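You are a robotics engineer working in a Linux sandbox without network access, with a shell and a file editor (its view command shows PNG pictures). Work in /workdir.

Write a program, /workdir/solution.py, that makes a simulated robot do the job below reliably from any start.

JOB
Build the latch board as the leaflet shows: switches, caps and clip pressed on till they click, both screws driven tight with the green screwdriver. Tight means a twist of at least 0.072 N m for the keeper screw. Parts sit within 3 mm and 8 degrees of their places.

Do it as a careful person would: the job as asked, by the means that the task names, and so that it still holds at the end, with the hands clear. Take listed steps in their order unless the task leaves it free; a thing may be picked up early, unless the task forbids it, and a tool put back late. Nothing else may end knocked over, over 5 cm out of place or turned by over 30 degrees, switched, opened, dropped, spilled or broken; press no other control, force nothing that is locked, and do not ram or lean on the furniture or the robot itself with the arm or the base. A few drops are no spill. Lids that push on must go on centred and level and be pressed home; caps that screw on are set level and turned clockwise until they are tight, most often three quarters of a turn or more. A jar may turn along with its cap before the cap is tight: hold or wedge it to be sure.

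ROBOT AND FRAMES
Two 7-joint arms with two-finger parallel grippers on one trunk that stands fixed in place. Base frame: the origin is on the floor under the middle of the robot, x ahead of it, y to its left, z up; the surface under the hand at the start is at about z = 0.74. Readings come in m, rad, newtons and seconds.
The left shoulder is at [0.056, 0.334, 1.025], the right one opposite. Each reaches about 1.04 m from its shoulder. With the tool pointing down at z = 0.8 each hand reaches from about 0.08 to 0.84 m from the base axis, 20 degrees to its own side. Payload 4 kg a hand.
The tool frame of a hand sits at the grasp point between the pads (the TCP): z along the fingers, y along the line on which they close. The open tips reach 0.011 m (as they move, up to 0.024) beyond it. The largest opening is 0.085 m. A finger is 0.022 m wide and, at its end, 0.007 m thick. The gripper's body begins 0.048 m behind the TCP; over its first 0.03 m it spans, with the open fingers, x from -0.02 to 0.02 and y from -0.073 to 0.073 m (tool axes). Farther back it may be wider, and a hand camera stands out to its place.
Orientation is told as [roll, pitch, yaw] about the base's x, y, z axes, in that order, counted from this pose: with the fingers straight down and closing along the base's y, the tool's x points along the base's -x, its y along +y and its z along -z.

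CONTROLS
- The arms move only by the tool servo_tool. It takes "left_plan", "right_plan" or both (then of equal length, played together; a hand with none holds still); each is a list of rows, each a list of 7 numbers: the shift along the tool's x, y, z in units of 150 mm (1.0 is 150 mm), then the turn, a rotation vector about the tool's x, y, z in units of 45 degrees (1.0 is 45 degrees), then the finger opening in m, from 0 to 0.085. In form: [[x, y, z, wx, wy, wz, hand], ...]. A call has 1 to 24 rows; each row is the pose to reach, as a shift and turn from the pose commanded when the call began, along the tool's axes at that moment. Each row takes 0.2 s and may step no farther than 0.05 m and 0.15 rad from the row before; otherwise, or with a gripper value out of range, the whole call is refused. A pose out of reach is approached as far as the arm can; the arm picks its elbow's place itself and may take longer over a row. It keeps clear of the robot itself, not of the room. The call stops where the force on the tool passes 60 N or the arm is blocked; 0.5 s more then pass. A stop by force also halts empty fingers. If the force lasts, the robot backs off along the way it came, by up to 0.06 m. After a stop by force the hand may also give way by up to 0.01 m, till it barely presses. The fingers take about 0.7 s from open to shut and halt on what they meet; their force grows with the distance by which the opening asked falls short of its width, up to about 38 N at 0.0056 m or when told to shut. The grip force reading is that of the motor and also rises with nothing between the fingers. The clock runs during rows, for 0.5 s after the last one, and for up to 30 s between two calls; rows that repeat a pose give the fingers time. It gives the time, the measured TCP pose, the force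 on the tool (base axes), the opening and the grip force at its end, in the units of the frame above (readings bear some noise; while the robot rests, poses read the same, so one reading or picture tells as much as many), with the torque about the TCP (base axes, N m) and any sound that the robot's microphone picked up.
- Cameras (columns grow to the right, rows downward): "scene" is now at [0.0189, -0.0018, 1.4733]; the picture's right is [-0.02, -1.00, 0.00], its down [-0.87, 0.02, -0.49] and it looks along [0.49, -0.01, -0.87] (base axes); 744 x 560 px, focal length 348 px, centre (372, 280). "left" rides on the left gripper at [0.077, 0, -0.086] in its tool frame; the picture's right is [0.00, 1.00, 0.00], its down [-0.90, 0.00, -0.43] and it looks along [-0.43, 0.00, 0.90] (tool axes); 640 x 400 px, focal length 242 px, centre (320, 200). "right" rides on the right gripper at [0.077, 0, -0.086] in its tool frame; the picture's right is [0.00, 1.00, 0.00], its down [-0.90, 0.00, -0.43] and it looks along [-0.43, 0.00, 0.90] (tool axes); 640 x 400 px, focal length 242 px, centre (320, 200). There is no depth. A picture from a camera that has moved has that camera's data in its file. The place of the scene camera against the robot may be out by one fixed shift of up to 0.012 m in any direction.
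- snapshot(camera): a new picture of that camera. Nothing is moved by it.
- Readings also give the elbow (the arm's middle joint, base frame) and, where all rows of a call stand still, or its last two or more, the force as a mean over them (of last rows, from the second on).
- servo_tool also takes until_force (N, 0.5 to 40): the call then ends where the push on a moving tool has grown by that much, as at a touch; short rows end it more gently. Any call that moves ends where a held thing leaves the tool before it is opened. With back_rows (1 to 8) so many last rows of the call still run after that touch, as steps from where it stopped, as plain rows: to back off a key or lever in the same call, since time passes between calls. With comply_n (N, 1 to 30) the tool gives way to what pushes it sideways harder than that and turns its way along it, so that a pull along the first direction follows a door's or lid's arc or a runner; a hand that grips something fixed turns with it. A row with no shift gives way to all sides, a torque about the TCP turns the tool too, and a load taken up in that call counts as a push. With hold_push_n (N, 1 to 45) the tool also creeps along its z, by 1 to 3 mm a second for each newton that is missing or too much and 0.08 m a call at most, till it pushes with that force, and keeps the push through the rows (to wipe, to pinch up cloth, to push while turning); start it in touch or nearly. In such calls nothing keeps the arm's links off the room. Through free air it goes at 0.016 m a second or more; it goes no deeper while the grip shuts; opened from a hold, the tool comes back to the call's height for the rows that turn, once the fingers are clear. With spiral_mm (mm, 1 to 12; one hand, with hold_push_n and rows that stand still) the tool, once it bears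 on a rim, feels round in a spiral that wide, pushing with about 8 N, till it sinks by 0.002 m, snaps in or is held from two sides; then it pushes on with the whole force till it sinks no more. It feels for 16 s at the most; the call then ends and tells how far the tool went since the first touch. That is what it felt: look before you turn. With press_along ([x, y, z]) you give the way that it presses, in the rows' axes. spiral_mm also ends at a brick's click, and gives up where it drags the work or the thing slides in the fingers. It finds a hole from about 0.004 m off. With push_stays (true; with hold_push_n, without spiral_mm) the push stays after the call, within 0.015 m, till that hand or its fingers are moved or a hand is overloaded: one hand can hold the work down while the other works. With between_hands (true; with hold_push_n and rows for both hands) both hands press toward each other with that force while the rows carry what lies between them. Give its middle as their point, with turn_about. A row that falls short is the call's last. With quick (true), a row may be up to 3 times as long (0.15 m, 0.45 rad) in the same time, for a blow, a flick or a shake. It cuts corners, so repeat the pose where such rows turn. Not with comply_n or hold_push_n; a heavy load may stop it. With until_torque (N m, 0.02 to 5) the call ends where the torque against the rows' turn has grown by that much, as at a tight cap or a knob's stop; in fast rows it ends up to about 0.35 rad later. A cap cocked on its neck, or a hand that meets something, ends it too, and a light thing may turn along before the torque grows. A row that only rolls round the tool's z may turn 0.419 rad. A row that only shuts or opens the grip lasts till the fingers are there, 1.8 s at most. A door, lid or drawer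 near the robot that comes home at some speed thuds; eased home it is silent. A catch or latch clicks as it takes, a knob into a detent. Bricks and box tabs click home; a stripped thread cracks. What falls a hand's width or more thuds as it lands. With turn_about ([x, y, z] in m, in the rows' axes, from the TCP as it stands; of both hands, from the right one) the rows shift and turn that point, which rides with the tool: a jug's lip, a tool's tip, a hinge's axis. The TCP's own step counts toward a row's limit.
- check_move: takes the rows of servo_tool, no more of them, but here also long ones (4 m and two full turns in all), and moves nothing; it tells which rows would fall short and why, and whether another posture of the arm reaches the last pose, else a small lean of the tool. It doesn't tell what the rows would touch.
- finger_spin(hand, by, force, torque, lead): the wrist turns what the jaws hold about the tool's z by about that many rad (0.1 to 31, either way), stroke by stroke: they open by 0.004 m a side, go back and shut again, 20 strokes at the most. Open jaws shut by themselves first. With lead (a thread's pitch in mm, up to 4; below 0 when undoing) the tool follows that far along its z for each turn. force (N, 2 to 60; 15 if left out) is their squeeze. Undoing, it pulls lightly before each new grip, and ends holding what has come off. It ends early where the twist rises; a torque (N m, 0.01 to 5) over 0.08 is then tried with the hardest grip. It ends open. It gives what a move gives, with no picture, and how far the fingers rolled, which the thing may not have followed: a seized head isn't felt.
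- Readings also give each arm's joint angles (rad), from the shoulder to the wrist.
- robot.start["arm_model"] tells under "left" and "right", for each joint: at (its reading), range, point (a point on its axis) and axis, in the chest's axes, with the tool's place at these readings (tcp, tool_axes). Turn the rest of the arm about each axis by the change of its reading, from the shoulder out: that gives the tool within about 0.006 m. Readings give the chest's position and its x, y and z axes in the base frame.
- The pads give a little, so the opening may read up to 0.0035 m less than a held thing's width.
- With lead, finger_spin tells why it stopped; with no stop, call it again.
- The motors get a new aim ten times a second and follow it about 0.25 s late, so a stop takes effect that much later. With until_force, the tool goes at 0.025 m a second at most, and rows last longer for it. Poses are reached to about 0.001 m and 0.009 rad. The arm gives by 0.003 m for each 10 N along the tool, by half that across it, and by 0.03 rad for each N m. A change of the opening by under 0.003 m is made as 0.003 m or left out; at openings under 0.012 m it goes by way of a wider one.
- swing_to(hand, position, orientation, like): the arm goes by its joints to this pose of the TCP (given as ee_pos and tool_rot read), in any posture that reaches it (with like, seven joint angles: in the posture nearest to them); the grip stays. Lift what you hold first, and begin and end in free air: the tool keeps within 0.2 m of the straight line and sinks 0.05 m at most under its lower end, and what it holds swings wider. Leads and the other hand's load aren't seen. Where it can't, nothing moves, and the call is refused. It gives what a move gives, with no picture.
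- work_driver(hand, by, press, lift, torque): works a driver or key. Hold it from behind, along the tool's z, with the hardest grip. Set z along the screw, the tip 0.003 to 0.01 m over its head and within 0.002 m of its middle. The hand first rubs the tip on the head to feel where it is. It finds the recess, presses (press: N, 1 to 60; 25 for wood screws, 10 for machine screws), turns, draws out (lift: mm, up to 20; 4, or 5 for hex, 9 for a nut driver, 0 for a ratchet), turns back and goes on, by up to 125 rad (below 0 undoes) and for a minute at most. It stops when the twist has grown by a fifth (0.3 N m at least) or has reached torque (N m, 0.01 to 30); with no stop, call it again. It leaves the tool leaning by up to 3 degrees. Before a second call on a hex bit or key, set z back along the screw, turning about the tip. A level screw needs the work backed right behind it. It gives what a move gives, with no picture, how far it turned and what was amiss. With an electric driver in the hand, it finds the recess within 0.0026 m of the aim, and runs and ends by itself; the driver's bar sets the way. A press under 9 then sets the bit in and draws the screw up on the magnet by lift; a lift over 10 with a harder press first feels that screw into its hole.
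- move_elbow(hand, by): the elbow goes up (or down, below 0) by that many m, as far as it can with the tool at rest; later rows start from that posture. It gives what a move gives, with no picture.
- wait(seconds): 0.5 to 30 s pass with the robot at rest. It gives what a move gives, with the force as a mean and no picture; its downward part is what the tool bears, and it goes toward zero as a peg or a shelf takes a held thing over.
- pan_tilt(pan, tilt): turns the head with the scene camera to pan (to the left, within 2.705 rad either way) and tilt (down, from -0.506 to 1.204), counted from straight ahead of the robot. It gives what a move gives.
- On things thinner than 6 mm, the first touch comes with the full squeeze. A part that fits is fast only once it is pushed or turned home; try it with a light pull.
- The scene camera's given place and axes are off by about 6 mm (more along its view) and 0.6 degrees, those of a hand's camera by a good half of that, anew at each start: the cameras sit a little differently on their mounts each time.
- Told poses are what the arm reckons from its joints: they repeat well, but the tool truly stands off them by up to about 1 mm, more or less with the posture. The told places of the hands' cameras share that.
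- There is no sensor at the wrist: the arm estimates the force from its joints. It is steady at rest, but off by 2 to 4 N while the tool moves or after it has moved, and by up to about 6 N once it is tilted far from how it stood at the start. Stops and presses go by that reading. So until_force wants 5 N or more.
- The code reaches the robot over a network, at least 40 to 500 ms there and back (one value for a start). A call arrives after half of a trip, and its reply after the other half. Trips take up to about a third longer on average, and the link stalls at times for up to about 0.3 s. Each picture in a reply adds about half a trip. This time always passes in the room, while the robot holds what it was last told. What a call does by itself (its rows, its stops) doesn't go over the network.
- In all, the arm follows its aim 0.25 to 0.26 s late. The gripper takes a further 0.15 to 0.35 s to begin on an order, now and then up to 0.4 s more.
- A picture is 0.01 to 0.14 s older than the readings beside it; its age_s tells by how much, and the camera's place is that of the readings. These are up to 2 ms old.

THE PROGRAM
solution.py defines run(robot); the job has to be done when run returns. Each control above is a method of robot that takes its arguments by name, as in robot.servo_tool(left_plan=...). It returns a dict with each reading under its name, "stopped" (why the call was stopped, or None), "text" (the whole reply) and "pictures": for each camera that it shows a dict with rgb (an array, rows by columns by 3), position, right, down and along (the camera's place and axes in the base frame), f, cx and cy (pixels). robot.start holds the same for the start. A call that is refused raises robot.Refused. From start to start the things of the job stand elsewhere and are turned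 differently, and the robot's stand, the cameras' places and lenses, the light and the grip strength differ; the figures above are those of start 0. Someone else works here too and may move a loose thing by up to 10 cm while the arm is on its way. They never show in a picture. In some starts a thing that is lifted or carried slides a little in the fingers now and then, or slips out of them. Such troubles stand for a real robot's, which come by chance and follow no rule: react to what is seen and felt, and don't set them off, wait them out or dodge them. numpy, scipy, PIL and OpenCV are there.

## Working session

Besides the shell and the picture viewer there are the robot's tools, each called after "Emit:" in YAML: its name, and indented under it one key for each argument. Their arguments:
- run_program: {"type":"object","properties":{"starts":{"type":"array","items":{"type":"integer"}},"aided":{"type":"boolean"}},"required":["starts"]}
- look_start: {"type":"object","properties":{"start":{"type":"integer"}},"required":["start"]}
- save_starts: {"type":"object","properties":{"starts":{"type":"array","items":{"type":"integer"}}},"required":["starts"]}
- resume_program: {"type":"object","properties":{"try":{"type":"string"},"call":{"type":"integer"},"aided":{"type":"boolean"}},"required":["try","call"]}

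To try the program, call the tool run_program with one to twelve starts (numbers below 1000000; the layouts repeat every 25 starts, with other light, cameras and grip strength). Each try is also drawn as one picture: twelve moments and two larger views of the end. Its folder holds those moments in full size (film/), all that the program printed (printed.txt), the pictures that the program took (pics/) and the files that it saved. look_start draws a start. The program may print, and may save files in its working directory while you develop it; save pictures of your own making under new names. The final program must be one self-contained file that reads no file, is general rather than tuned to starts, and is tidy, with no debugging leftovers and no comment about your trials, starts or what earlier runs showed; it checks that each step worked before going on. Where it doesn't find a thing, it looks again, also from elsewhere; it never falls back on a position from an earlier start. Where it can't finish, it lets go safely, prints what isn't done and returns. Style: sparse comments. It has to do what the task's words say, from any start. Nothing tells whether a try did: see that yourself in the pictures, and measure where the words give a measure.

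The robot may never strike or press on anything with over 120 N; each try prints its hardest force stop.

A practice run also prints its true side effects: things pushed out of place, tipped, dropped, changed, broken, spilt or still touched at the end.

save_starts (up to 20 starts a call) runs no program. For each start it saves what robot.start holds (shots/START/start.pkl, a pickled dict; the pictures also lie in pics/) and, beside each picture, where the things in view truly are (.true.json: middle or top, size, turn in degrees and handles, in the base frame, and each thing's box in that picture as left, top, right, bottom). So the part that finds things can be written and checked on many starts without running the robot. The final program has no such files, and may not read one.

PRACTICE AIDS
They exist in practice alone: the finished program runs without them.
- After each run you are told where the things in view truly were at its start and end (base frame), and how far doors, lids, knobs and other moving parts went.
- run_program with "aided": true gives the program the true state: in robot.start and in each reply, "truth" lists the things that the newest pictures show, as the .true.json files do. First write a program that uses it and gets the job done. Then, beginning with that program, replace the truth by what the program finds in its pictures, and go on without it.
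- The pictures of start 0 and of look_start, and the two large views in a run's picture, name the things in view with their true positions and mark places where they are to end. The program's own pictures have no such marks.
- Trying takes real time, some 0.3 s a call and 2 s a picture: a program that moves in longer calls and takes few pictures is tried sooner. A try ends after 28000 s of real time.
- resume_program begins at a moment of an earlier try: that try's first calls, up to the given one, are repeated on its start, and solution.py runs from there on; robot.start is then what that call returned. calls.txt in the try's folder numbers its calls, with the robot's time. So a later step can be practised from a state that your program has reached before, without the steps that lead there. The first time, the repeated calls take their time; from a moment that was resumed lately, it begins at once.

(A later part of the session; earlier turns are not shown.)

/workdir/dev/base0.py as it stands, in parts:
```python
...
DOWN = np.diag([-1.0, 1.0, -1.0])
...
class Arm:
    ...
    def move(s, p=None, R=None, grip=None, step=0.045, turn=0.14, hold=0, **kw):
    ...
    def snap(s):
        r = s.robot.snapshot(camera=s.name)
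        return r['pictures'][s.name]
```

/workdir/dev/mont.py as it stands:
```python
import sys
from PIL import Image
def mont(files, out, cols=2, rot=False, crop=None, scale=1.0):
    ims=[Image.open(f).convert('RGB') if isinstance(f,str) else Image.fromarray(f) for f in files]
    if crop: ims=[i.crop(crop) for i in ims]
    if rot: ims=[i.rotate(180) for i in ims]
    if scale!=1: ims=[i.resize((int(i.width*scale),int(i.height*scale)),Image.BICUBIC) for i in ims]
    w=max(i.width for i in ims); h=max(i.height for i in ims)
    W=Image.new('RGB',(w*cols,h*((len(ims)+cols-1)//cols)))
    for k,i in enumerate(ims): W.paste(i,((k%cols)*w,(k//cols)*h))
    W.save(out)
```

View /tmp/a.png

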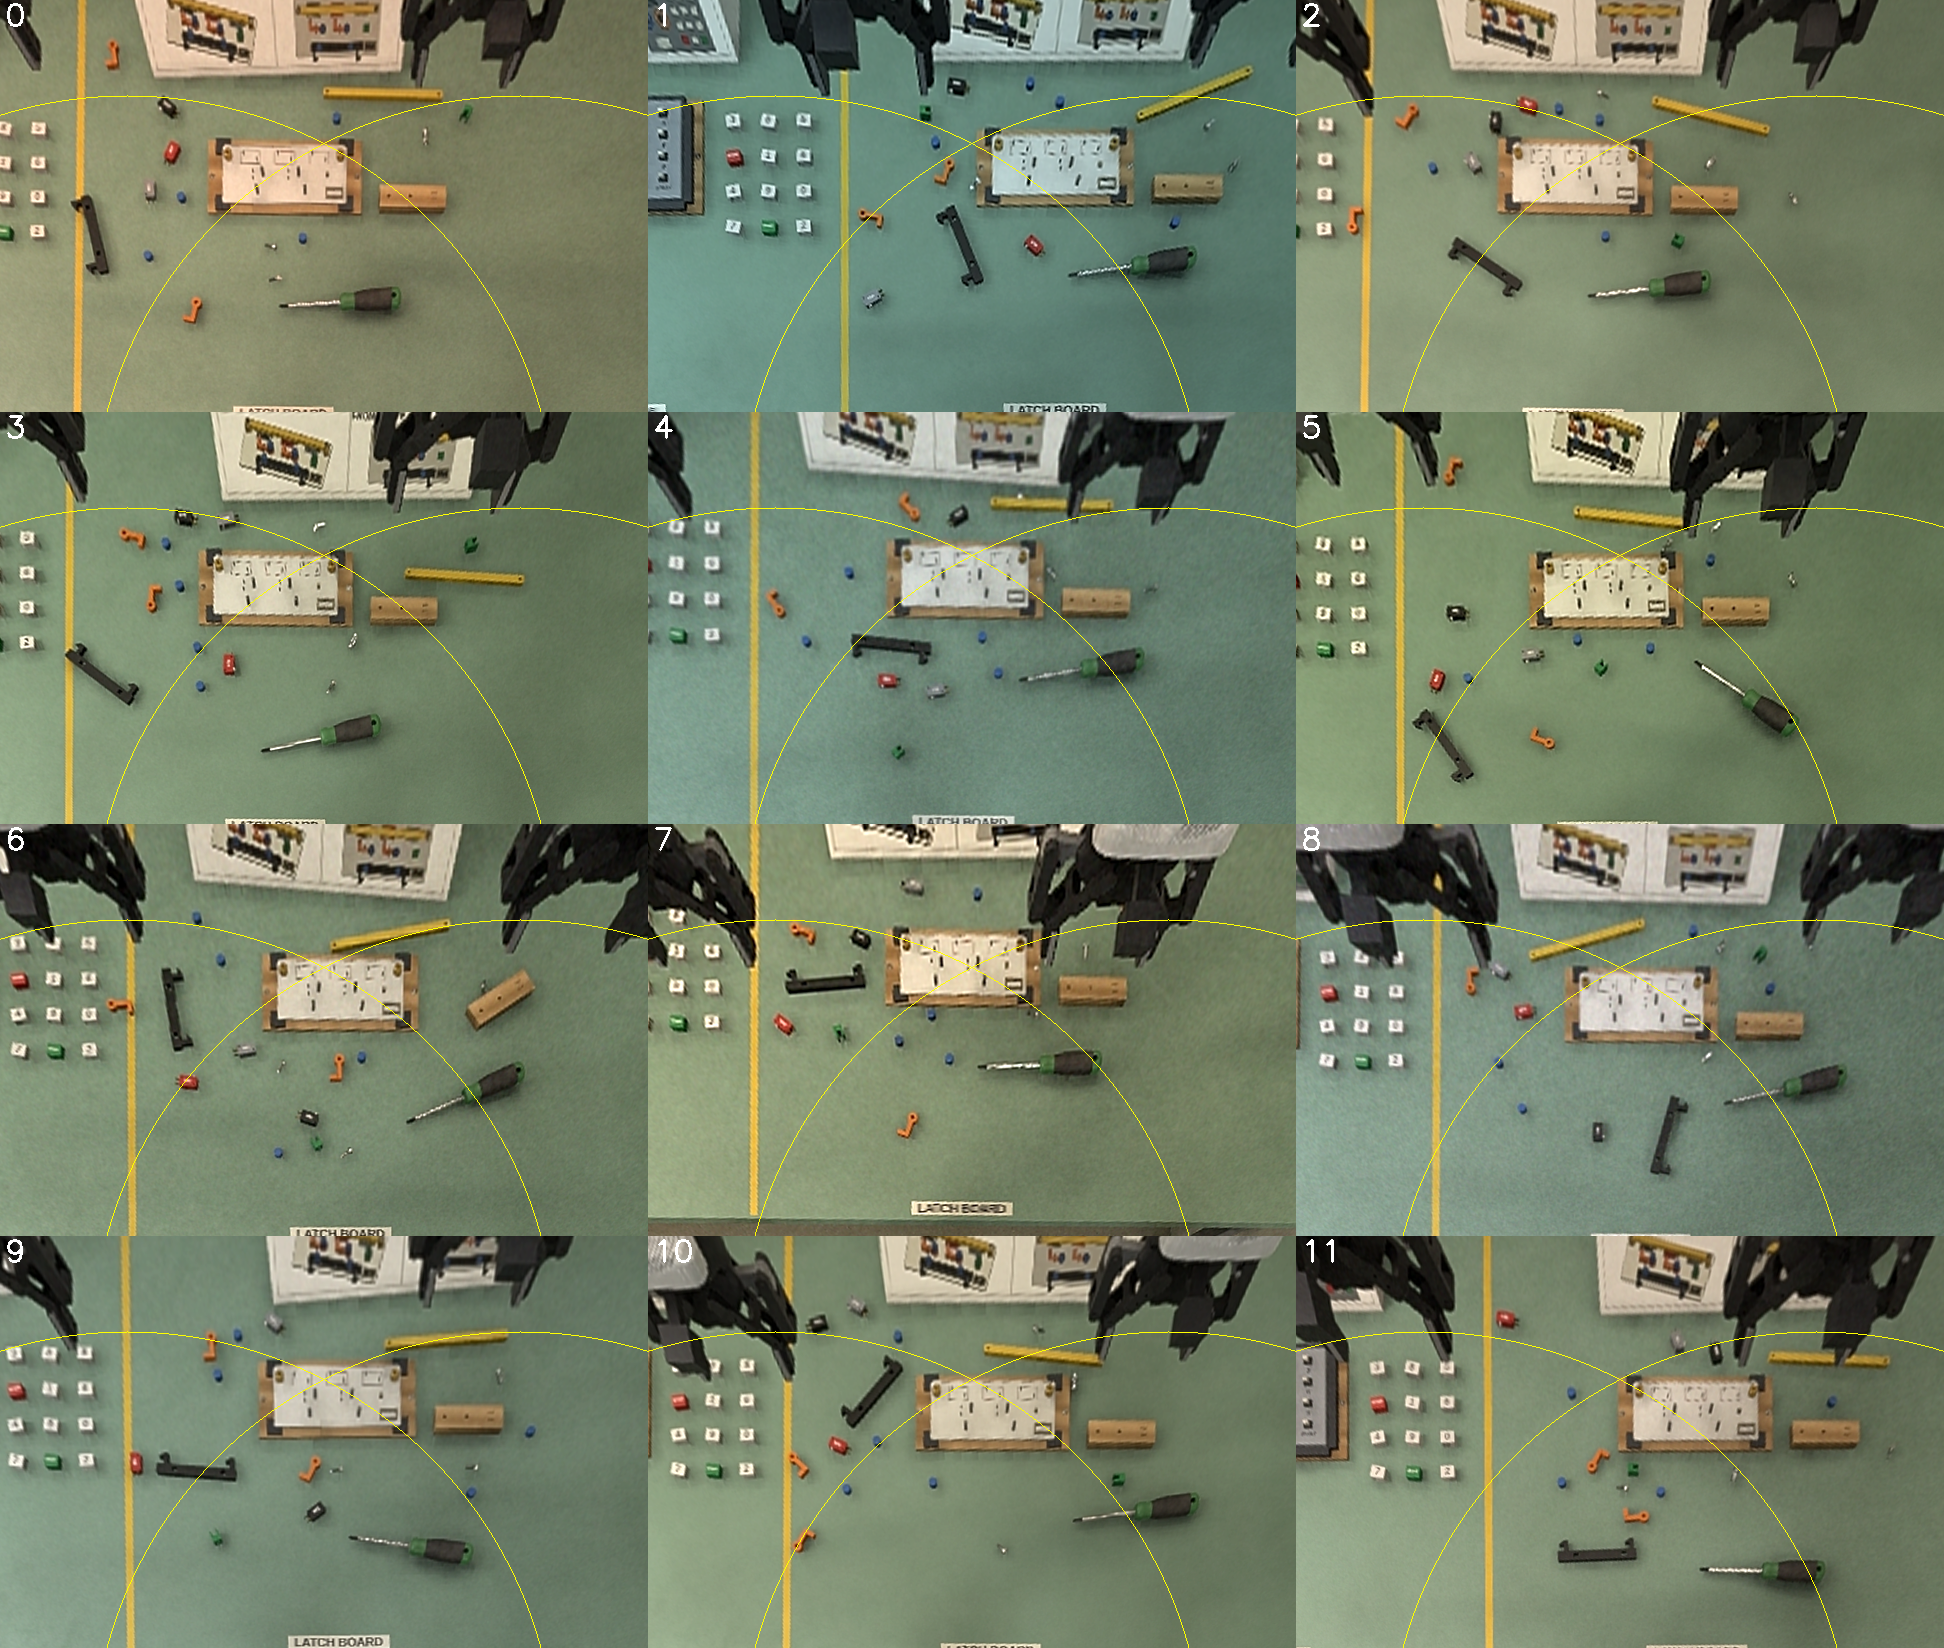

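```bash
cd /workdir; cat > dev/e2.py <<'EOF'
def Ryp(yaw, pitch=0): return Rot.from_euler('yz',[np.radians(pitch),np.radians(yaw)]).as_matrix() @ DOWN
def run(robot):
    L, Rr = Arm(robot,'left'), Arm(robot,'right')
    out=[]
    def look(a, tgt, yaw, pitch, off, tag):
        R = Ryp(yaw,pitch); p = np.array(tgt) - R @ np.array(off)
        r = a.move(p, R)
        print(tag, yaw, pitch, ((a.p-p)*1000).round(1), np.degrees(Rot.from_matrix(a.R@R.T).as_rotvec()).round(2), r['stopped'], a.q)
        pic=a.snap()
        out.append(dict(tag=tag,arm=a.name,p=a.p.copy(),R=a.R.copy(),w=a.opening,q=a.q.copy(),pic=pic))
    def up(a,z=0.86): a.move([a.p[0],a.p[1],z])
    Rr.move([0.4,-0.4,1.0])
    L.move([0.45,0.3,0.9])
    for w in (0.085,0.06,0.04,0.025,0.015,0.0):
        L.move(grip=w,hold=3); look(L,[0.33,0.28,0.74],0,0,[0,0,0.1],'fing')
    L.move(grip=0.085,hold=3)
    yaws=[0,90,180,270]
    for tag,t in (('lever',(0.417,0.224)),('slide',(0.542,0.4)),('cap',(0.508,0.3)),('grey',(0.617,0.299)),('red',(0.682,0.264)),('screw',(0.528,0.093))):
        for y in yaws: look(L,[*t,0.745],y,0,[0.035,0,0.035],tag)
        yaws=yaws[::-1]
    up(L)
    for y in (0,90,180,270): look(L,[0.645,0.10,0.75],y,0,[0.02,0,0.07],'board')
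    for y in (270,180,90,0): look(L,[0.645,0.14,0.75],y,0,[0.03,0,0.045],'board')
    up(L); L.move([0.4,0.45,0.95])
    Rr.move([0.4,-0.3,0.9])
    for w in (0.085,0.06,0.04,0.025,0.015,0.0):
        Rr.move(grip=w,hold=3); look(Rr,[0.38,-0.35,0.74],0,0,[0,0,0.1],'fing')
    Rr.move(grip=0.085,hold=3)
    for y in (0,-90,-180,-270): look(Rr,[0.605,-0.145,0.755],y,0,[0.035,0,0.035],'rest')
    for y in (-270,-180,-90,0): look(Rr,[0.43,-0.03,0.755],y,0,[0.035,0,0.06],'driver')
    for y,pt in ((0,-15),(-90,0),(-180,20)): look(Rr,[0.716,-0.169,0.745],y,pt,[0.035,0,0.04],'spring')
    for y,pt in ((-180,20),(-90,0),(0,-15)): look(Rr,[0.753,-0.236,0.745],y,pt,[0.035,0,0.04],'clip')
    up(Rr)
    look(Rr,[0.787,-0.095,0.745],0,-15,[0.0,0,0.06],'bar')
    look(Rr,[0.787,-0.01,0.745],0,-25,[0.01,0,0.04],'bar')
    for y,pt in ((0,-10),(-90,15),(-180,15)): look(Rr,[0.645,0.02,0.75],y,pt,[0.02,0,0.06],'board')
    pickle.dump(out, open('e2.pkl','wb'))
EOF
cat dev/base0.py dev/e2.py > solution.py
```

```text
(no output)
```

Emit:
run_program:
  starts: [0]

```text
start 0: the program ran to its end; ended at 230 s after 147 calls; force stops 0; side effects: none; picture: runs/003_start0/film.png
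truly, at the start (base frame, m): cam lever middle [0.417, 0.224, 0.744], turned -12.0 degrees; cam lever middle [0.852, 0.365, 0.744], turned 9.0 degrees; latch slide middle [0.542, 0.4, 0.744], turned -166.0 degrees; return spring middle [0.716, -0.169, 0.745], turned 4.0 degrees; keeper bar middle [0.787, -0.095, 0.744], turned 89.0 degrees; black microswitch middle [0.759, 0.267, 0.745], turned -128.0 degrees; red microswitch middle [0.682, 0.264, 0.745], turned 154.0 degrees; grey microswitch middle [0.617, 0.299, 0.745], turned -178.0 degrees; push cap middle [0.745, -0.017, 0.745], turned 166.0 degrees; push cap middle [0.608, 0.245, 0.745], turned 118.0 degrees; push cap middle [0.541, 0.039, 0.745], turned 137.0 degrees; push cap middle [0.508, 0.3, 0.745], turned 147.0 degrees; wire clip middle [0.753, -0.236, 0.747], turned 153.0 degrees; keeper screw middle [0.472, 0.086, 0.743], turned 158.0 degrees; keeper screw middle [0.528, 0.093, 0.743], turned 16.0 degrees; screw rest middle [0.605, -0.145, 0.749], turned -90.0 degrees
truly, at the end (base frame, m): cam lever middle [0.417, 0.224, 0.744], turned -12.0 degrees; cam lever middle [0.852, 0.365, 0.744], turned 9.0 degrees; latch slide middle [0.542, 0.4, 0.744], turned -166.0 degrees; return spring middle [0.716, -0.169, 0.745], turned 4.0 degrees; keeper bar middle [0.787, -0.095, 0.744], turned 89.0 degrees; black microswitch middle [0.759, 0.267, 0.745], turned -128.0 degrees; red microswitch middle [0.682, 0.264, 0.745], turned 154.0 degrees; grey microswitch middle [0.617, 0.299, 0.745], turned -178.0 degrees; push cap middle [0.745, -0.017, 0.745], turned 166.0 degrees; push cap middle [0.608, 0.245, 0.745], turned 118.0 degrees; push cap middle [0.541, 0.039, 0.745], turned 137.0 degrees; push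 cap middle [0.508, 0.3, 0.745], turned 147.0 degrees; wire clip middle [0.753, -0.236, 0.747], turned 153.0 degrees; keeper screw middle [0.528, 0.093, 0.743], turned 16.0 degrees; latch board middle [0.645, 0.07, 0.756], turned -90.0 degrees; screw rest middle [0.605, -0.145, 0.749], turned -90.0 degrees

fing 0 0 [-0.3 -0.2 -0.9] [-0.29 -0.06 -0.11] None [-0.707  0.545 -0.876  2.19   0.674  0.7    2.501]
fing 0 0 [-0.5 -0.3  0.5] [ 0.17 -0.11  0.46] None [-0.724  0.546 -0.887  2.189  0.667  0.702  2.522]
fing 0 0 [0.5 0.  0.4] [ 0.17 -0.   -0.06] None [-0.719  0.546 -0.885  2.185  0.665  0.702  2.515]
fing 0 0 [ 0.4  0.1 -0.6] [0.17 0.   0.  ] None [-0.717  0.548 -0.881  2.187  0.668  0.698  2.512]
fing 0 0 [-0.6  0.   0.6] [ 0.17 -0.   -0.11] None [-0.721  0.545 -0.885  2.189  0.665  0.7    2.515]
rest 0 0 [ 1.3 -2.  -0.9] [-0.11  0.11 -0.23] None [-0.007  1.08  -0.719  1.157  0.696  1.141  2.417]
rest -90 0 [-0.5  0.4  0.1] [ 0.11 -0.17  0.22] None [ 0.07   0.904 -0.368  1.381  0.363  0.922  1.045]
rest -180 0 [-0.1 -0.2 -0.6] [-0.11  0.17 -0.09] None [ 0.37   0.827  0.042  1.477 -0.04   0.843 -0.316]
rest -270 0 [ 0.2  0.6 -0.3] [ 0.    0.   -0.22] None [ 0.607  0.939  0.445  1.295 -0.426  1.    -1.667]
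driver -270 0 [-0.6 -0.4  1.2] [-0.   -0.29 -0.1 ] None [ 1.03   0.738  0.475  1.655 -0.417  0.848 -1.955]
driver -180 0 [-0.3 -0.5 -0.5] [-0.    0.17  0.32] None [ 0.75   0.63   0.037  1.813 -0.037  0.702 -0.688]
driver -90 0 [ 0.3  0.2 -0.1] [-0.11  0.   -0.01] None [ 0.358  0.682 -0.398  1.782  0.367  0.75   0.625]
driver 0 0 [ 0.  -0.1  0.3] [ 0.    0.29 -0.23] None [ 0.182  0.883 -0.792  1.59   0.716  0.986  1.932]
spring 0 -15 [ 0.4  1.2 -0.2] [ 0.   -0.01  0.17] None [-0.03   1.107 -0.7    1.105  0.878  0.946  2.395]
spring -90 0 [ 0.5 -0.7 -0.1] [ 0.29 -0.11  0.05] None [ 0.019  1.159 -0.494  0.838  0.475  1.229  1.169]
spring -180 20 [-0.4  0.1  0.7] [-0.   -0.17 -0.09] None [ 0.347  0.864  0.066  1.559  0.154  0.389 -0.449]
clip -180 20 [-0.2  1.4 -0.5] [-0.22  0.29  0.01] None [ 0.168  0.902 -0.01   1.464  0.161  0.442 -0.305]
clip -90 0 [-0.1 -1.   0.4] [ 0.   -0.23  0.16] None [-0.044  1.241 -0.499  0.63   0.485  1.337  1.323]
clip 0 -15 [ 1.1  0.1 -0.2] [0.17 0.1  0.04] None [-0.119  1.159 -0.712  0.974  0.836  0.99   2.581]
bar 0 -15 [ 0.7 -0.3 -0.9] [-0.28 -0.18  0.15] None [ 0.148  1.208 -0.691  0.785  0.843  1.103  2.447]
bar 0 -25 [-0.1  0.  -0.6] [-0.21  0.19 -0.15] None [ 0.312  1.222 -0.576  0.827  0.949  0.927  2.204]
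board 0 -10 [-0.8  0.1  0.5] [ 0.17 -0.48  0.32] None [ 0.312  1.11  -0.7    0.981  0.813  1.131  2.173]
board -90 15 [ 0.4 -0.4 -0.9] [-0.1   0.39 -0.37] None [ 0.143  1.084 -0.583  1.044  0.321  1.005  0.986]
board -180 15 [-0.1  0.3  0.6] [ 0.17 -0.13  0.07] None [ 0.7    0.901  0.12   1.295  0.086  0.735 -0.691]
```

```bash
cd /workdir; cat runs/*/printed.txt | tail -66
```

```text
boardobl [0.677 0.14  0.799] [0.7475 0.1142 0.826 ] None None
boardobl [0.677 0.07  0.799] [0.6749 0.0688 0.7982] None None
boardobl [0.677 0.    0.799] [0.6796 0.001  0.7985] None None
fing 0 0 [-0.8  0.8  0.3] [-0.11 -0.17 -0.  ] None [-0.663  0.6   -1.162  2.325  0.862  0.752  2.012]
fing 0 0 [ 0.2 -0.3  0.3] [-0.11 -0.11 -0.  ] None [-0.658  0.604 -1.161  2.32   0.86   0.756  2.012]
fing 0 0 [-0.1 -0.3  0.1] [ 0.17 -0.11  0.06] None [-0.651  0.602 -1.157  2.32   0.862  0.759  2.007]
fing 0 0 [-0.4 -0.2 -0.2] [-0.29 -0.11  0.06] None [-0.665  0.606 -1.162  2.321  0.86   0.752  2.016]
fing 0 0 [-0.6 -0.2 -0.2] [ 0.23 -0.11  0.  ] None [-0.651  0.602 -1.157  2.321  0.862  0.757  2.005]
fing 0 0 [0. 0. 0.] [-0.29 -0.11  0.11] None [-0.665  0.606 -1.162  2.321  0.86   0.754  2.018]
lever 0 0 [0.  1.  0.4] [0.11 0.23 0.11] None [-0.342  0.892 -0.946  1.96   0.993  0.853  1.972]
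lever 90 0 [-0.3  0.  -0.2] [ 0.12 -0.29  0.18] None [-0.192  0.667 -0.541  2.115  0.682  0.532  0.71 ]
lever 180 0 [ 0.2 -0.6  0.1] [-0.29  0.12 -0.38] None [ 0.213  0.567 -0.131  2.199  0.173  0.386 -0.478]
lever 270 0 [-0.2  0.2 -0.6] [0.11 0.   0.22] None [ 0.602  0.623  0.318  2.068 -0.382  0.506 -1.578]
slide 270 0 [ 1.  -1.1  0.4] [0.11 0.   0.1 ] None [ 0.117  0.756  0.293  1.721 -0.307  0.709 -1.236]
slide 180 0 [-0.4 -0.3  0.5] [ 0.11 -0.11  0.02] None [-0.244  0.707 -0.133  1.826  0.152  0.618  0.021]
slide 90 0 [ 0.5  0.7 -0.7] [-0.29  0.12 -0.28] None [-0.571  0.859 -0.579  1.658  0.6    0.812  1.3  ]
slide 0 0 [-0.2 -0.2 -0.7] [0.17 0.   0.29] None [-0.618  1.028 -0.908  1.55   0.911  1.03   2.587]
cap 0 0 [-0.8  0.4  1. ] [ 0.11 -0.11 -0.17] None [-0.466  0.974 -0.915  1.695  0.927  0.963  2.332]
cap 90 0 [ 0.3 -0.2 -0.6] [-0.23  0.17  0.3 ] None [-0.367  0.78  -0.538  1.824  0.585  0.705  1.063]
cap 180 0 [0.4 0.8 0.1] [ 0.06 -0.23 -0.32] None [-0.019  0.654 -0.124  1.958  0.152  0.534 -0.206]
cap 270 0 [-0.3 -0.7  0.5] [-0.23 -0.    0.1 ] None [ 0.356  0.712  0.319  1.836 -0.353  0.648 -1.396]
grey 270 0 [-0.3  1.  -1.3] [ 0.4   0.23 -0.01] None [ 0.309  0.894  0.347  1.415 -0.337  0.895 -1.438]
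grey 180 0 [ 0.  -0.6  0.2] [-0.11 -0.11 -0.09] None [ 0.014  0.812 -0.072  1.564  0.073  0.768 -0.113]
grey 90 0 [-0.3  0.5 -0.2] [ 0.    0.29 -0.1 ] None [-0.265  0.934 -0.475  1.405  0.478  0.925  1.236]
grey 0 0 [0.7 0.4 0.2] [0.   0.   0.17] None [-0.318  1.1   -0.82   1.239  0.805  1.129  2.585]
red 0 0 [-0.3  0.3  0.6] [-0.12 -0.29 -0.17] None [-0.169  1.215 -0.808  0.894  0.785  1.276  2.686]
red 90 0 [-0.4 -0.6 -0.5] [ 0.11 -0.11  0.3 ] None [-0.175  1.066 -0.522  1.105  0.515  1.091  1.213]
red 180 0 [-0.1  0.2  0.2] [-0.23  0.12 -0.21] None [ 0.021  0.942 -0.173  1.269  0.168  0.944 -0.218]
red 270 0 [ 0.6  0.1 -0.5] [0.11 0.11 0.27] None [ 0.26   1.023  0.23   1.077 -0.223  1.066 -1.604]
screw 270 0 [-1.8  0.8  0. ] [ 0.11 -0.   -0.3 ] None [ 0.656  0.841  0.223  1.504 -0.225  0.822 -1.916]
screw 180 0 [ 0.1 -0.4  0.5] [-0.23 -0.23 -0.21] None [ 0.367  0.775 -0.208  1.676  0.222  0.71  -0.681]
screw 90 0 [ 0.4  0.2 -0.8] [0.29 0.12 0.41] None [ 0.058  0.89  -0.599  1.595  0.621  0.859  0.661]
screw 0 0 [-0.4  0.1  0.9] [ 0.    0.   -0.17] None [-0.017  1.089 -0.939  1.407  0.922  1.115  2.073]
board 0 0 [ 0.3 -1.   1.3] [ 0.    0.06 -0.11] None [ 0.052  1.183 -0.951  0.918  0.876  1.372  2.37 ]
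board 90 0 [-0.6 -0.1 -2. ] [-0.11  0.23 -0.1 ] None [ 0.056  1.059 -0.702  1.075  0.642  1.213  0.866]
board 180 0 [0.1 0.4 0.2] [-0.11 -0.    0.32] None [ 0.216  0.953 -0.365  1.143  0.332  1.101 -0.593]
board 270 0 [ 0.3 -0.8  0.2] [ 0.11 -0.   -0.3 ] None [ 0.403  0.983  0.     1.011  0.002  1.148 -1.969]
board 270 0 [-0.2 -0.5  0.5] [-0.11 -0.11  0.1 ] None [ 0.358  0.983  0.     1.098 -0.002  1.059 -1.93 ]
board 180 0 [0.4 0.7 0.4] [ 0.17 -0.23 -0.21] None [ 0.141  0.939 -0.375  1.276  0.368  0.99  -0.574]
board 90 0 [-0.6  0.8 -0.9] [-0.    0.4   0.07] None [-0.052  1.072 -0.726  1.162  0.689  1.15   0.89 ]
board 0 0 [ 0.3 -0.4 -0.4] [ 0.   -0.11  0.17] None [-0.038  1.229 -1.     0.969  0.953  1.339  2.382]
fing 0 0 [-0.5 -0.1  0.4] [ 0.4  -0.   -0.11] None [-0.724  0.546 -0.887  2.187  0.663  0.702  2.519]
fing 0 0 [-0.3 -0.2 -0.9] [-0.29 -0.06 -0.11] None [-0.707  0.545 -0.876  2.19   0.674  0.7    2.501]
fing 0 0 [-0.5 -0.3  0.5] [ 0.17 -0.11  0.46] None [-0.724  0.546 -0.887  2.189  0.667  0.702  2.522]
fing 0 0 [0.5 0.  0.4] [ 0.17 -0.   -0.06] None [-0.719  0.546 -0.885  2.185  0.665  0.702  2.515]
fing 0 0 [ 0.4  0.1 -0.6] [0.17 0.   0.  ] None [-0.717  0.548 -0.881  2.187  0.668  0.698  2.512]
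fing 0 0 [-0.6  0.   0.6] [ 0.17 -0.   -0.11] None [-0.721  0.545 -0.885  2.189  0.665  0.7    2.515]
rest 0 0 [ 1.3 -2.  -0.9] [-0.11  0.11 -0.23] None [-0.007  1.08  -0.719  1.157  0.696  1.141  2.417]
rest -90 0 [-0.5  0.4  0.1] [ 0.11 -0.17  0.22] None [ 0.07   0.904 -0.368  1.381  0.363  0.922  1.045]
rest -180 0 [-0.1 -0.2 -0.6] [-0.11  0.17 -0.09] None [ 0.37   0.827  0.042  1.477 -0.04   0.843 -0.316]
rest -270 0 [ 0.2  0.6 -0.3] [ 0.    0.   -0.22] None [ 0.607  0.939  0.445  1.295 -0.426  1.    -1.667]
driver -270 0 [-0.6 -0.4  1.2] [-0.   -0.29 -0.1 ] None [ 1.03   0.738  0.475  1.655 -0.417  0.848 -1.955]
driver -180 0 [-0.3 -0.5 -0.5] [-0.    0.17  0.32] None [ 0.75   0.63   0.037  1.813 -0.037  0.702 -0.688]
driver -90 0 [ 0.3  0.2 -0.1] [-0.11  0.   -0.01] None [ 0.358  0.682 -0.398  1.782  0.367  0.75   0.625]
driver 0 0 [ 0.  -0.1  0.3] [ 0.    0.29 -0.23] None [ 0.182  0.883 -0.792  1.59   0.716  0.986  1.932]
spring 0 -15 [ 0.4  1.2 -0.2] [ 0.   -0.01  0.17] None [-0.03   1.107 -0.7    1.105  0.878  0.946  2.395]
spring -90 0 [ 0.5 -0.7 -0.1] [ 0.29 -0.11  0.05] None [ 0.019  1.159 -0.494  0.838  0.475  1.229  1.169]
spring -180 20 [-0.4  0.1  0.7] [-0.   -0.17 -0.09] None [ 0.347  0.864  0.066  1.559  0.154  0.389 -0.449]
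clip -180 20 [-0.2  1.4 -0.5] [-0.22  0.29  0.01] None [ 0.168  0.902 -0.01   1.464  0.161  0.442 -0.305]
clip -90 0 [-0.1 -1.   0.4] [ 0.   -0.23  0.16] None [-0.044  1.241 -0.499  0.63   0.485  1.337  1.323]
clip 0 -15 [ 1.1  0.1 -0.2] [0.17 0.1  0.04] None [-0.119  1.159 -0.712  0.974  0.836  0.99   2.581]
bar 0 -15 [ 0.7 -0.3 -0.9] [-0.28 -0.18  0.15] None [ 0.148  1.208 -0.691  0.785  0.843  1.103  2.447]
bar 0 -25 [-0.1  0.  -0.6] [-0.21  0.19 -0.15] None [ 0.312  1.222 -0.576  0.827  0.949  0.927  2.204]
board 0 -10 [-0.8  0.1  0.5] [ 0.17 -0.48  0.32] None [ 0.312  1.11  -0.7    0.981  0.813  1.131  2.173]
board -90 15 [ 0.4 -0.4 -0.9] [-0.1   0.39 -0.37] None [ 0.143  1.084 -0.583  1.044  0.321  1.005  0.986]
board -180 15 [-0.1  0.3  0.6] [ 0.17 -0.13  0.07] None [ 0.7    0.901  0.12   1.295  0.086  0.735 -0.691]
```

```bash
cd /workdir; python3 - <<'EOF'
import sys; sys.path.insert(0,'dev')
from mont import mont
import pickle, numpy as np
np.set_printoptions(precision=4,suppress=True,linewidth=200)
o=pickle.load(open('runs/003_start0/e2.pkl','rb'))
for k,e in enumerate(o):
    c=e['pic']
    if k%5==0: print(k,e['tag'],e['arm'],e['w'],e['R'].T@(c['position']-e['p']), e['R'].T@c['along'], e['R'].T@c['right'], c['position'])
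def crop(k,box=(200,60,440,280)): 
    return o[k]['pic']['rgb'][box[1]:box[3],box[0]:box[2]]
idx=[k for k,e in enumerate(o) if e['tag'] in('lever','cap','grey','red','screw')]
mont([crop(k,(260,110,380,220)) for k in idx],'/tmp/a.png',4,False,scale=3.6)
idx=[k for k,e in enumerate(o) if e['tag'] in('spring','clip')]
mont([crop(k,(260,110,380,220)) for k in idx],'/tmp/b.png',3,False,scale=4)
idx=[k for k,e in enumerate(o) if e['tag'] in('slide','rest','driver','bar')]
mont([o[k]['pic']['rgb'] for k in idx[:12]],'/tmp/c.png',3,False)
EOF
```

```text
0 fing left 0.0853 [ 0.076  -0.0003 -0.0865] [-0.4305  0.0003  0.9026] [-0.0006  1.     -0.0006] [0.2529 0.2807 0.9266]
5 fing left 0.0 [ 0.0758  0.0004 -0.0865] [-0.43   -0.0008  0.9028] [-0.0023  1.     -0.0001] [0.254  0.2807 0.9263]
10 slide left 0.0848 [ 0.0769  0.0007 -0.086 ] [-0.43   -0.0001  0.9028] [-0.002  1.    -0.001] [0.5436 0.4406 0.8666]
15 cap left 0.0848 [ 0.0771 -0.0007 -0.0864] [-0.4318 -0.0029  0.902 ] [-0.0035  1.      0.0015] [0.5097 0.2581 0.8661]
20 grey left 0.0848 [ 0.0773 -0.0008 -0.0865] [-0.4309  0.0004  0.9024] [ 0.0004  1.     -0.0001] [0.6178 0.2572 0.8663]
25 red left 0.0848 [ 0.0768  0.0008 -0.0867] [-0.4306 -0.0008  0.9025] [-0.0036  1.     -0.0009] [0.6832 0.3057 0.8664]
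30 board left 0.0848 [ 0.0762 -0.0006 -0.0864] [-0.4297  0.0005  0.903 ] [-0.0007  1.     -0.0008] [0.5892 0.0986 0.9078]
35 board left 0.0848 [ 0.0772  0.0002 -0.0856] [-0.4312 -0.0001  0.9022] [0.0014 1.     0.0008] [0.6923 0.14   0.8813]
40 fing right 0.0404 [ 0.0758 -0.0001 -0.0859] [-0.4299  0.0008  0.9029] [-0.0015  1.     -0.0016] [ 0.3035 -0.3513  0.9262]
45 rest right 0.0848 [ 0.0764  0.0009 -0.0862] [-0.4306 -0.0022  0.9024] [-0.0033  1.      0.0008] [ 0.6049 -0.1034  0.8765]
50 driver right 0.0848 [ 0.0765  0.0012 -0.0857] [-0.4298 -0.0018  0.903 ] [-0.0044  1.     -0.0001] [0.4315 0.0119 0.9004]
55 clip right 0.0848 [ 0.0772  0.0013 -0.0855] [-0.428   0.0002  0.9038] [-0.0024  1.     -0.0015] [ 0.75   -0.2355  0.8766]
60 board right 0.0848 [ 0.0755 -0.0006 -0.0859] [-0.4278 -0.0006  0.9039] [-0.0025  1.     -0.0004] [0.5636 0.0188 0.8838]
```

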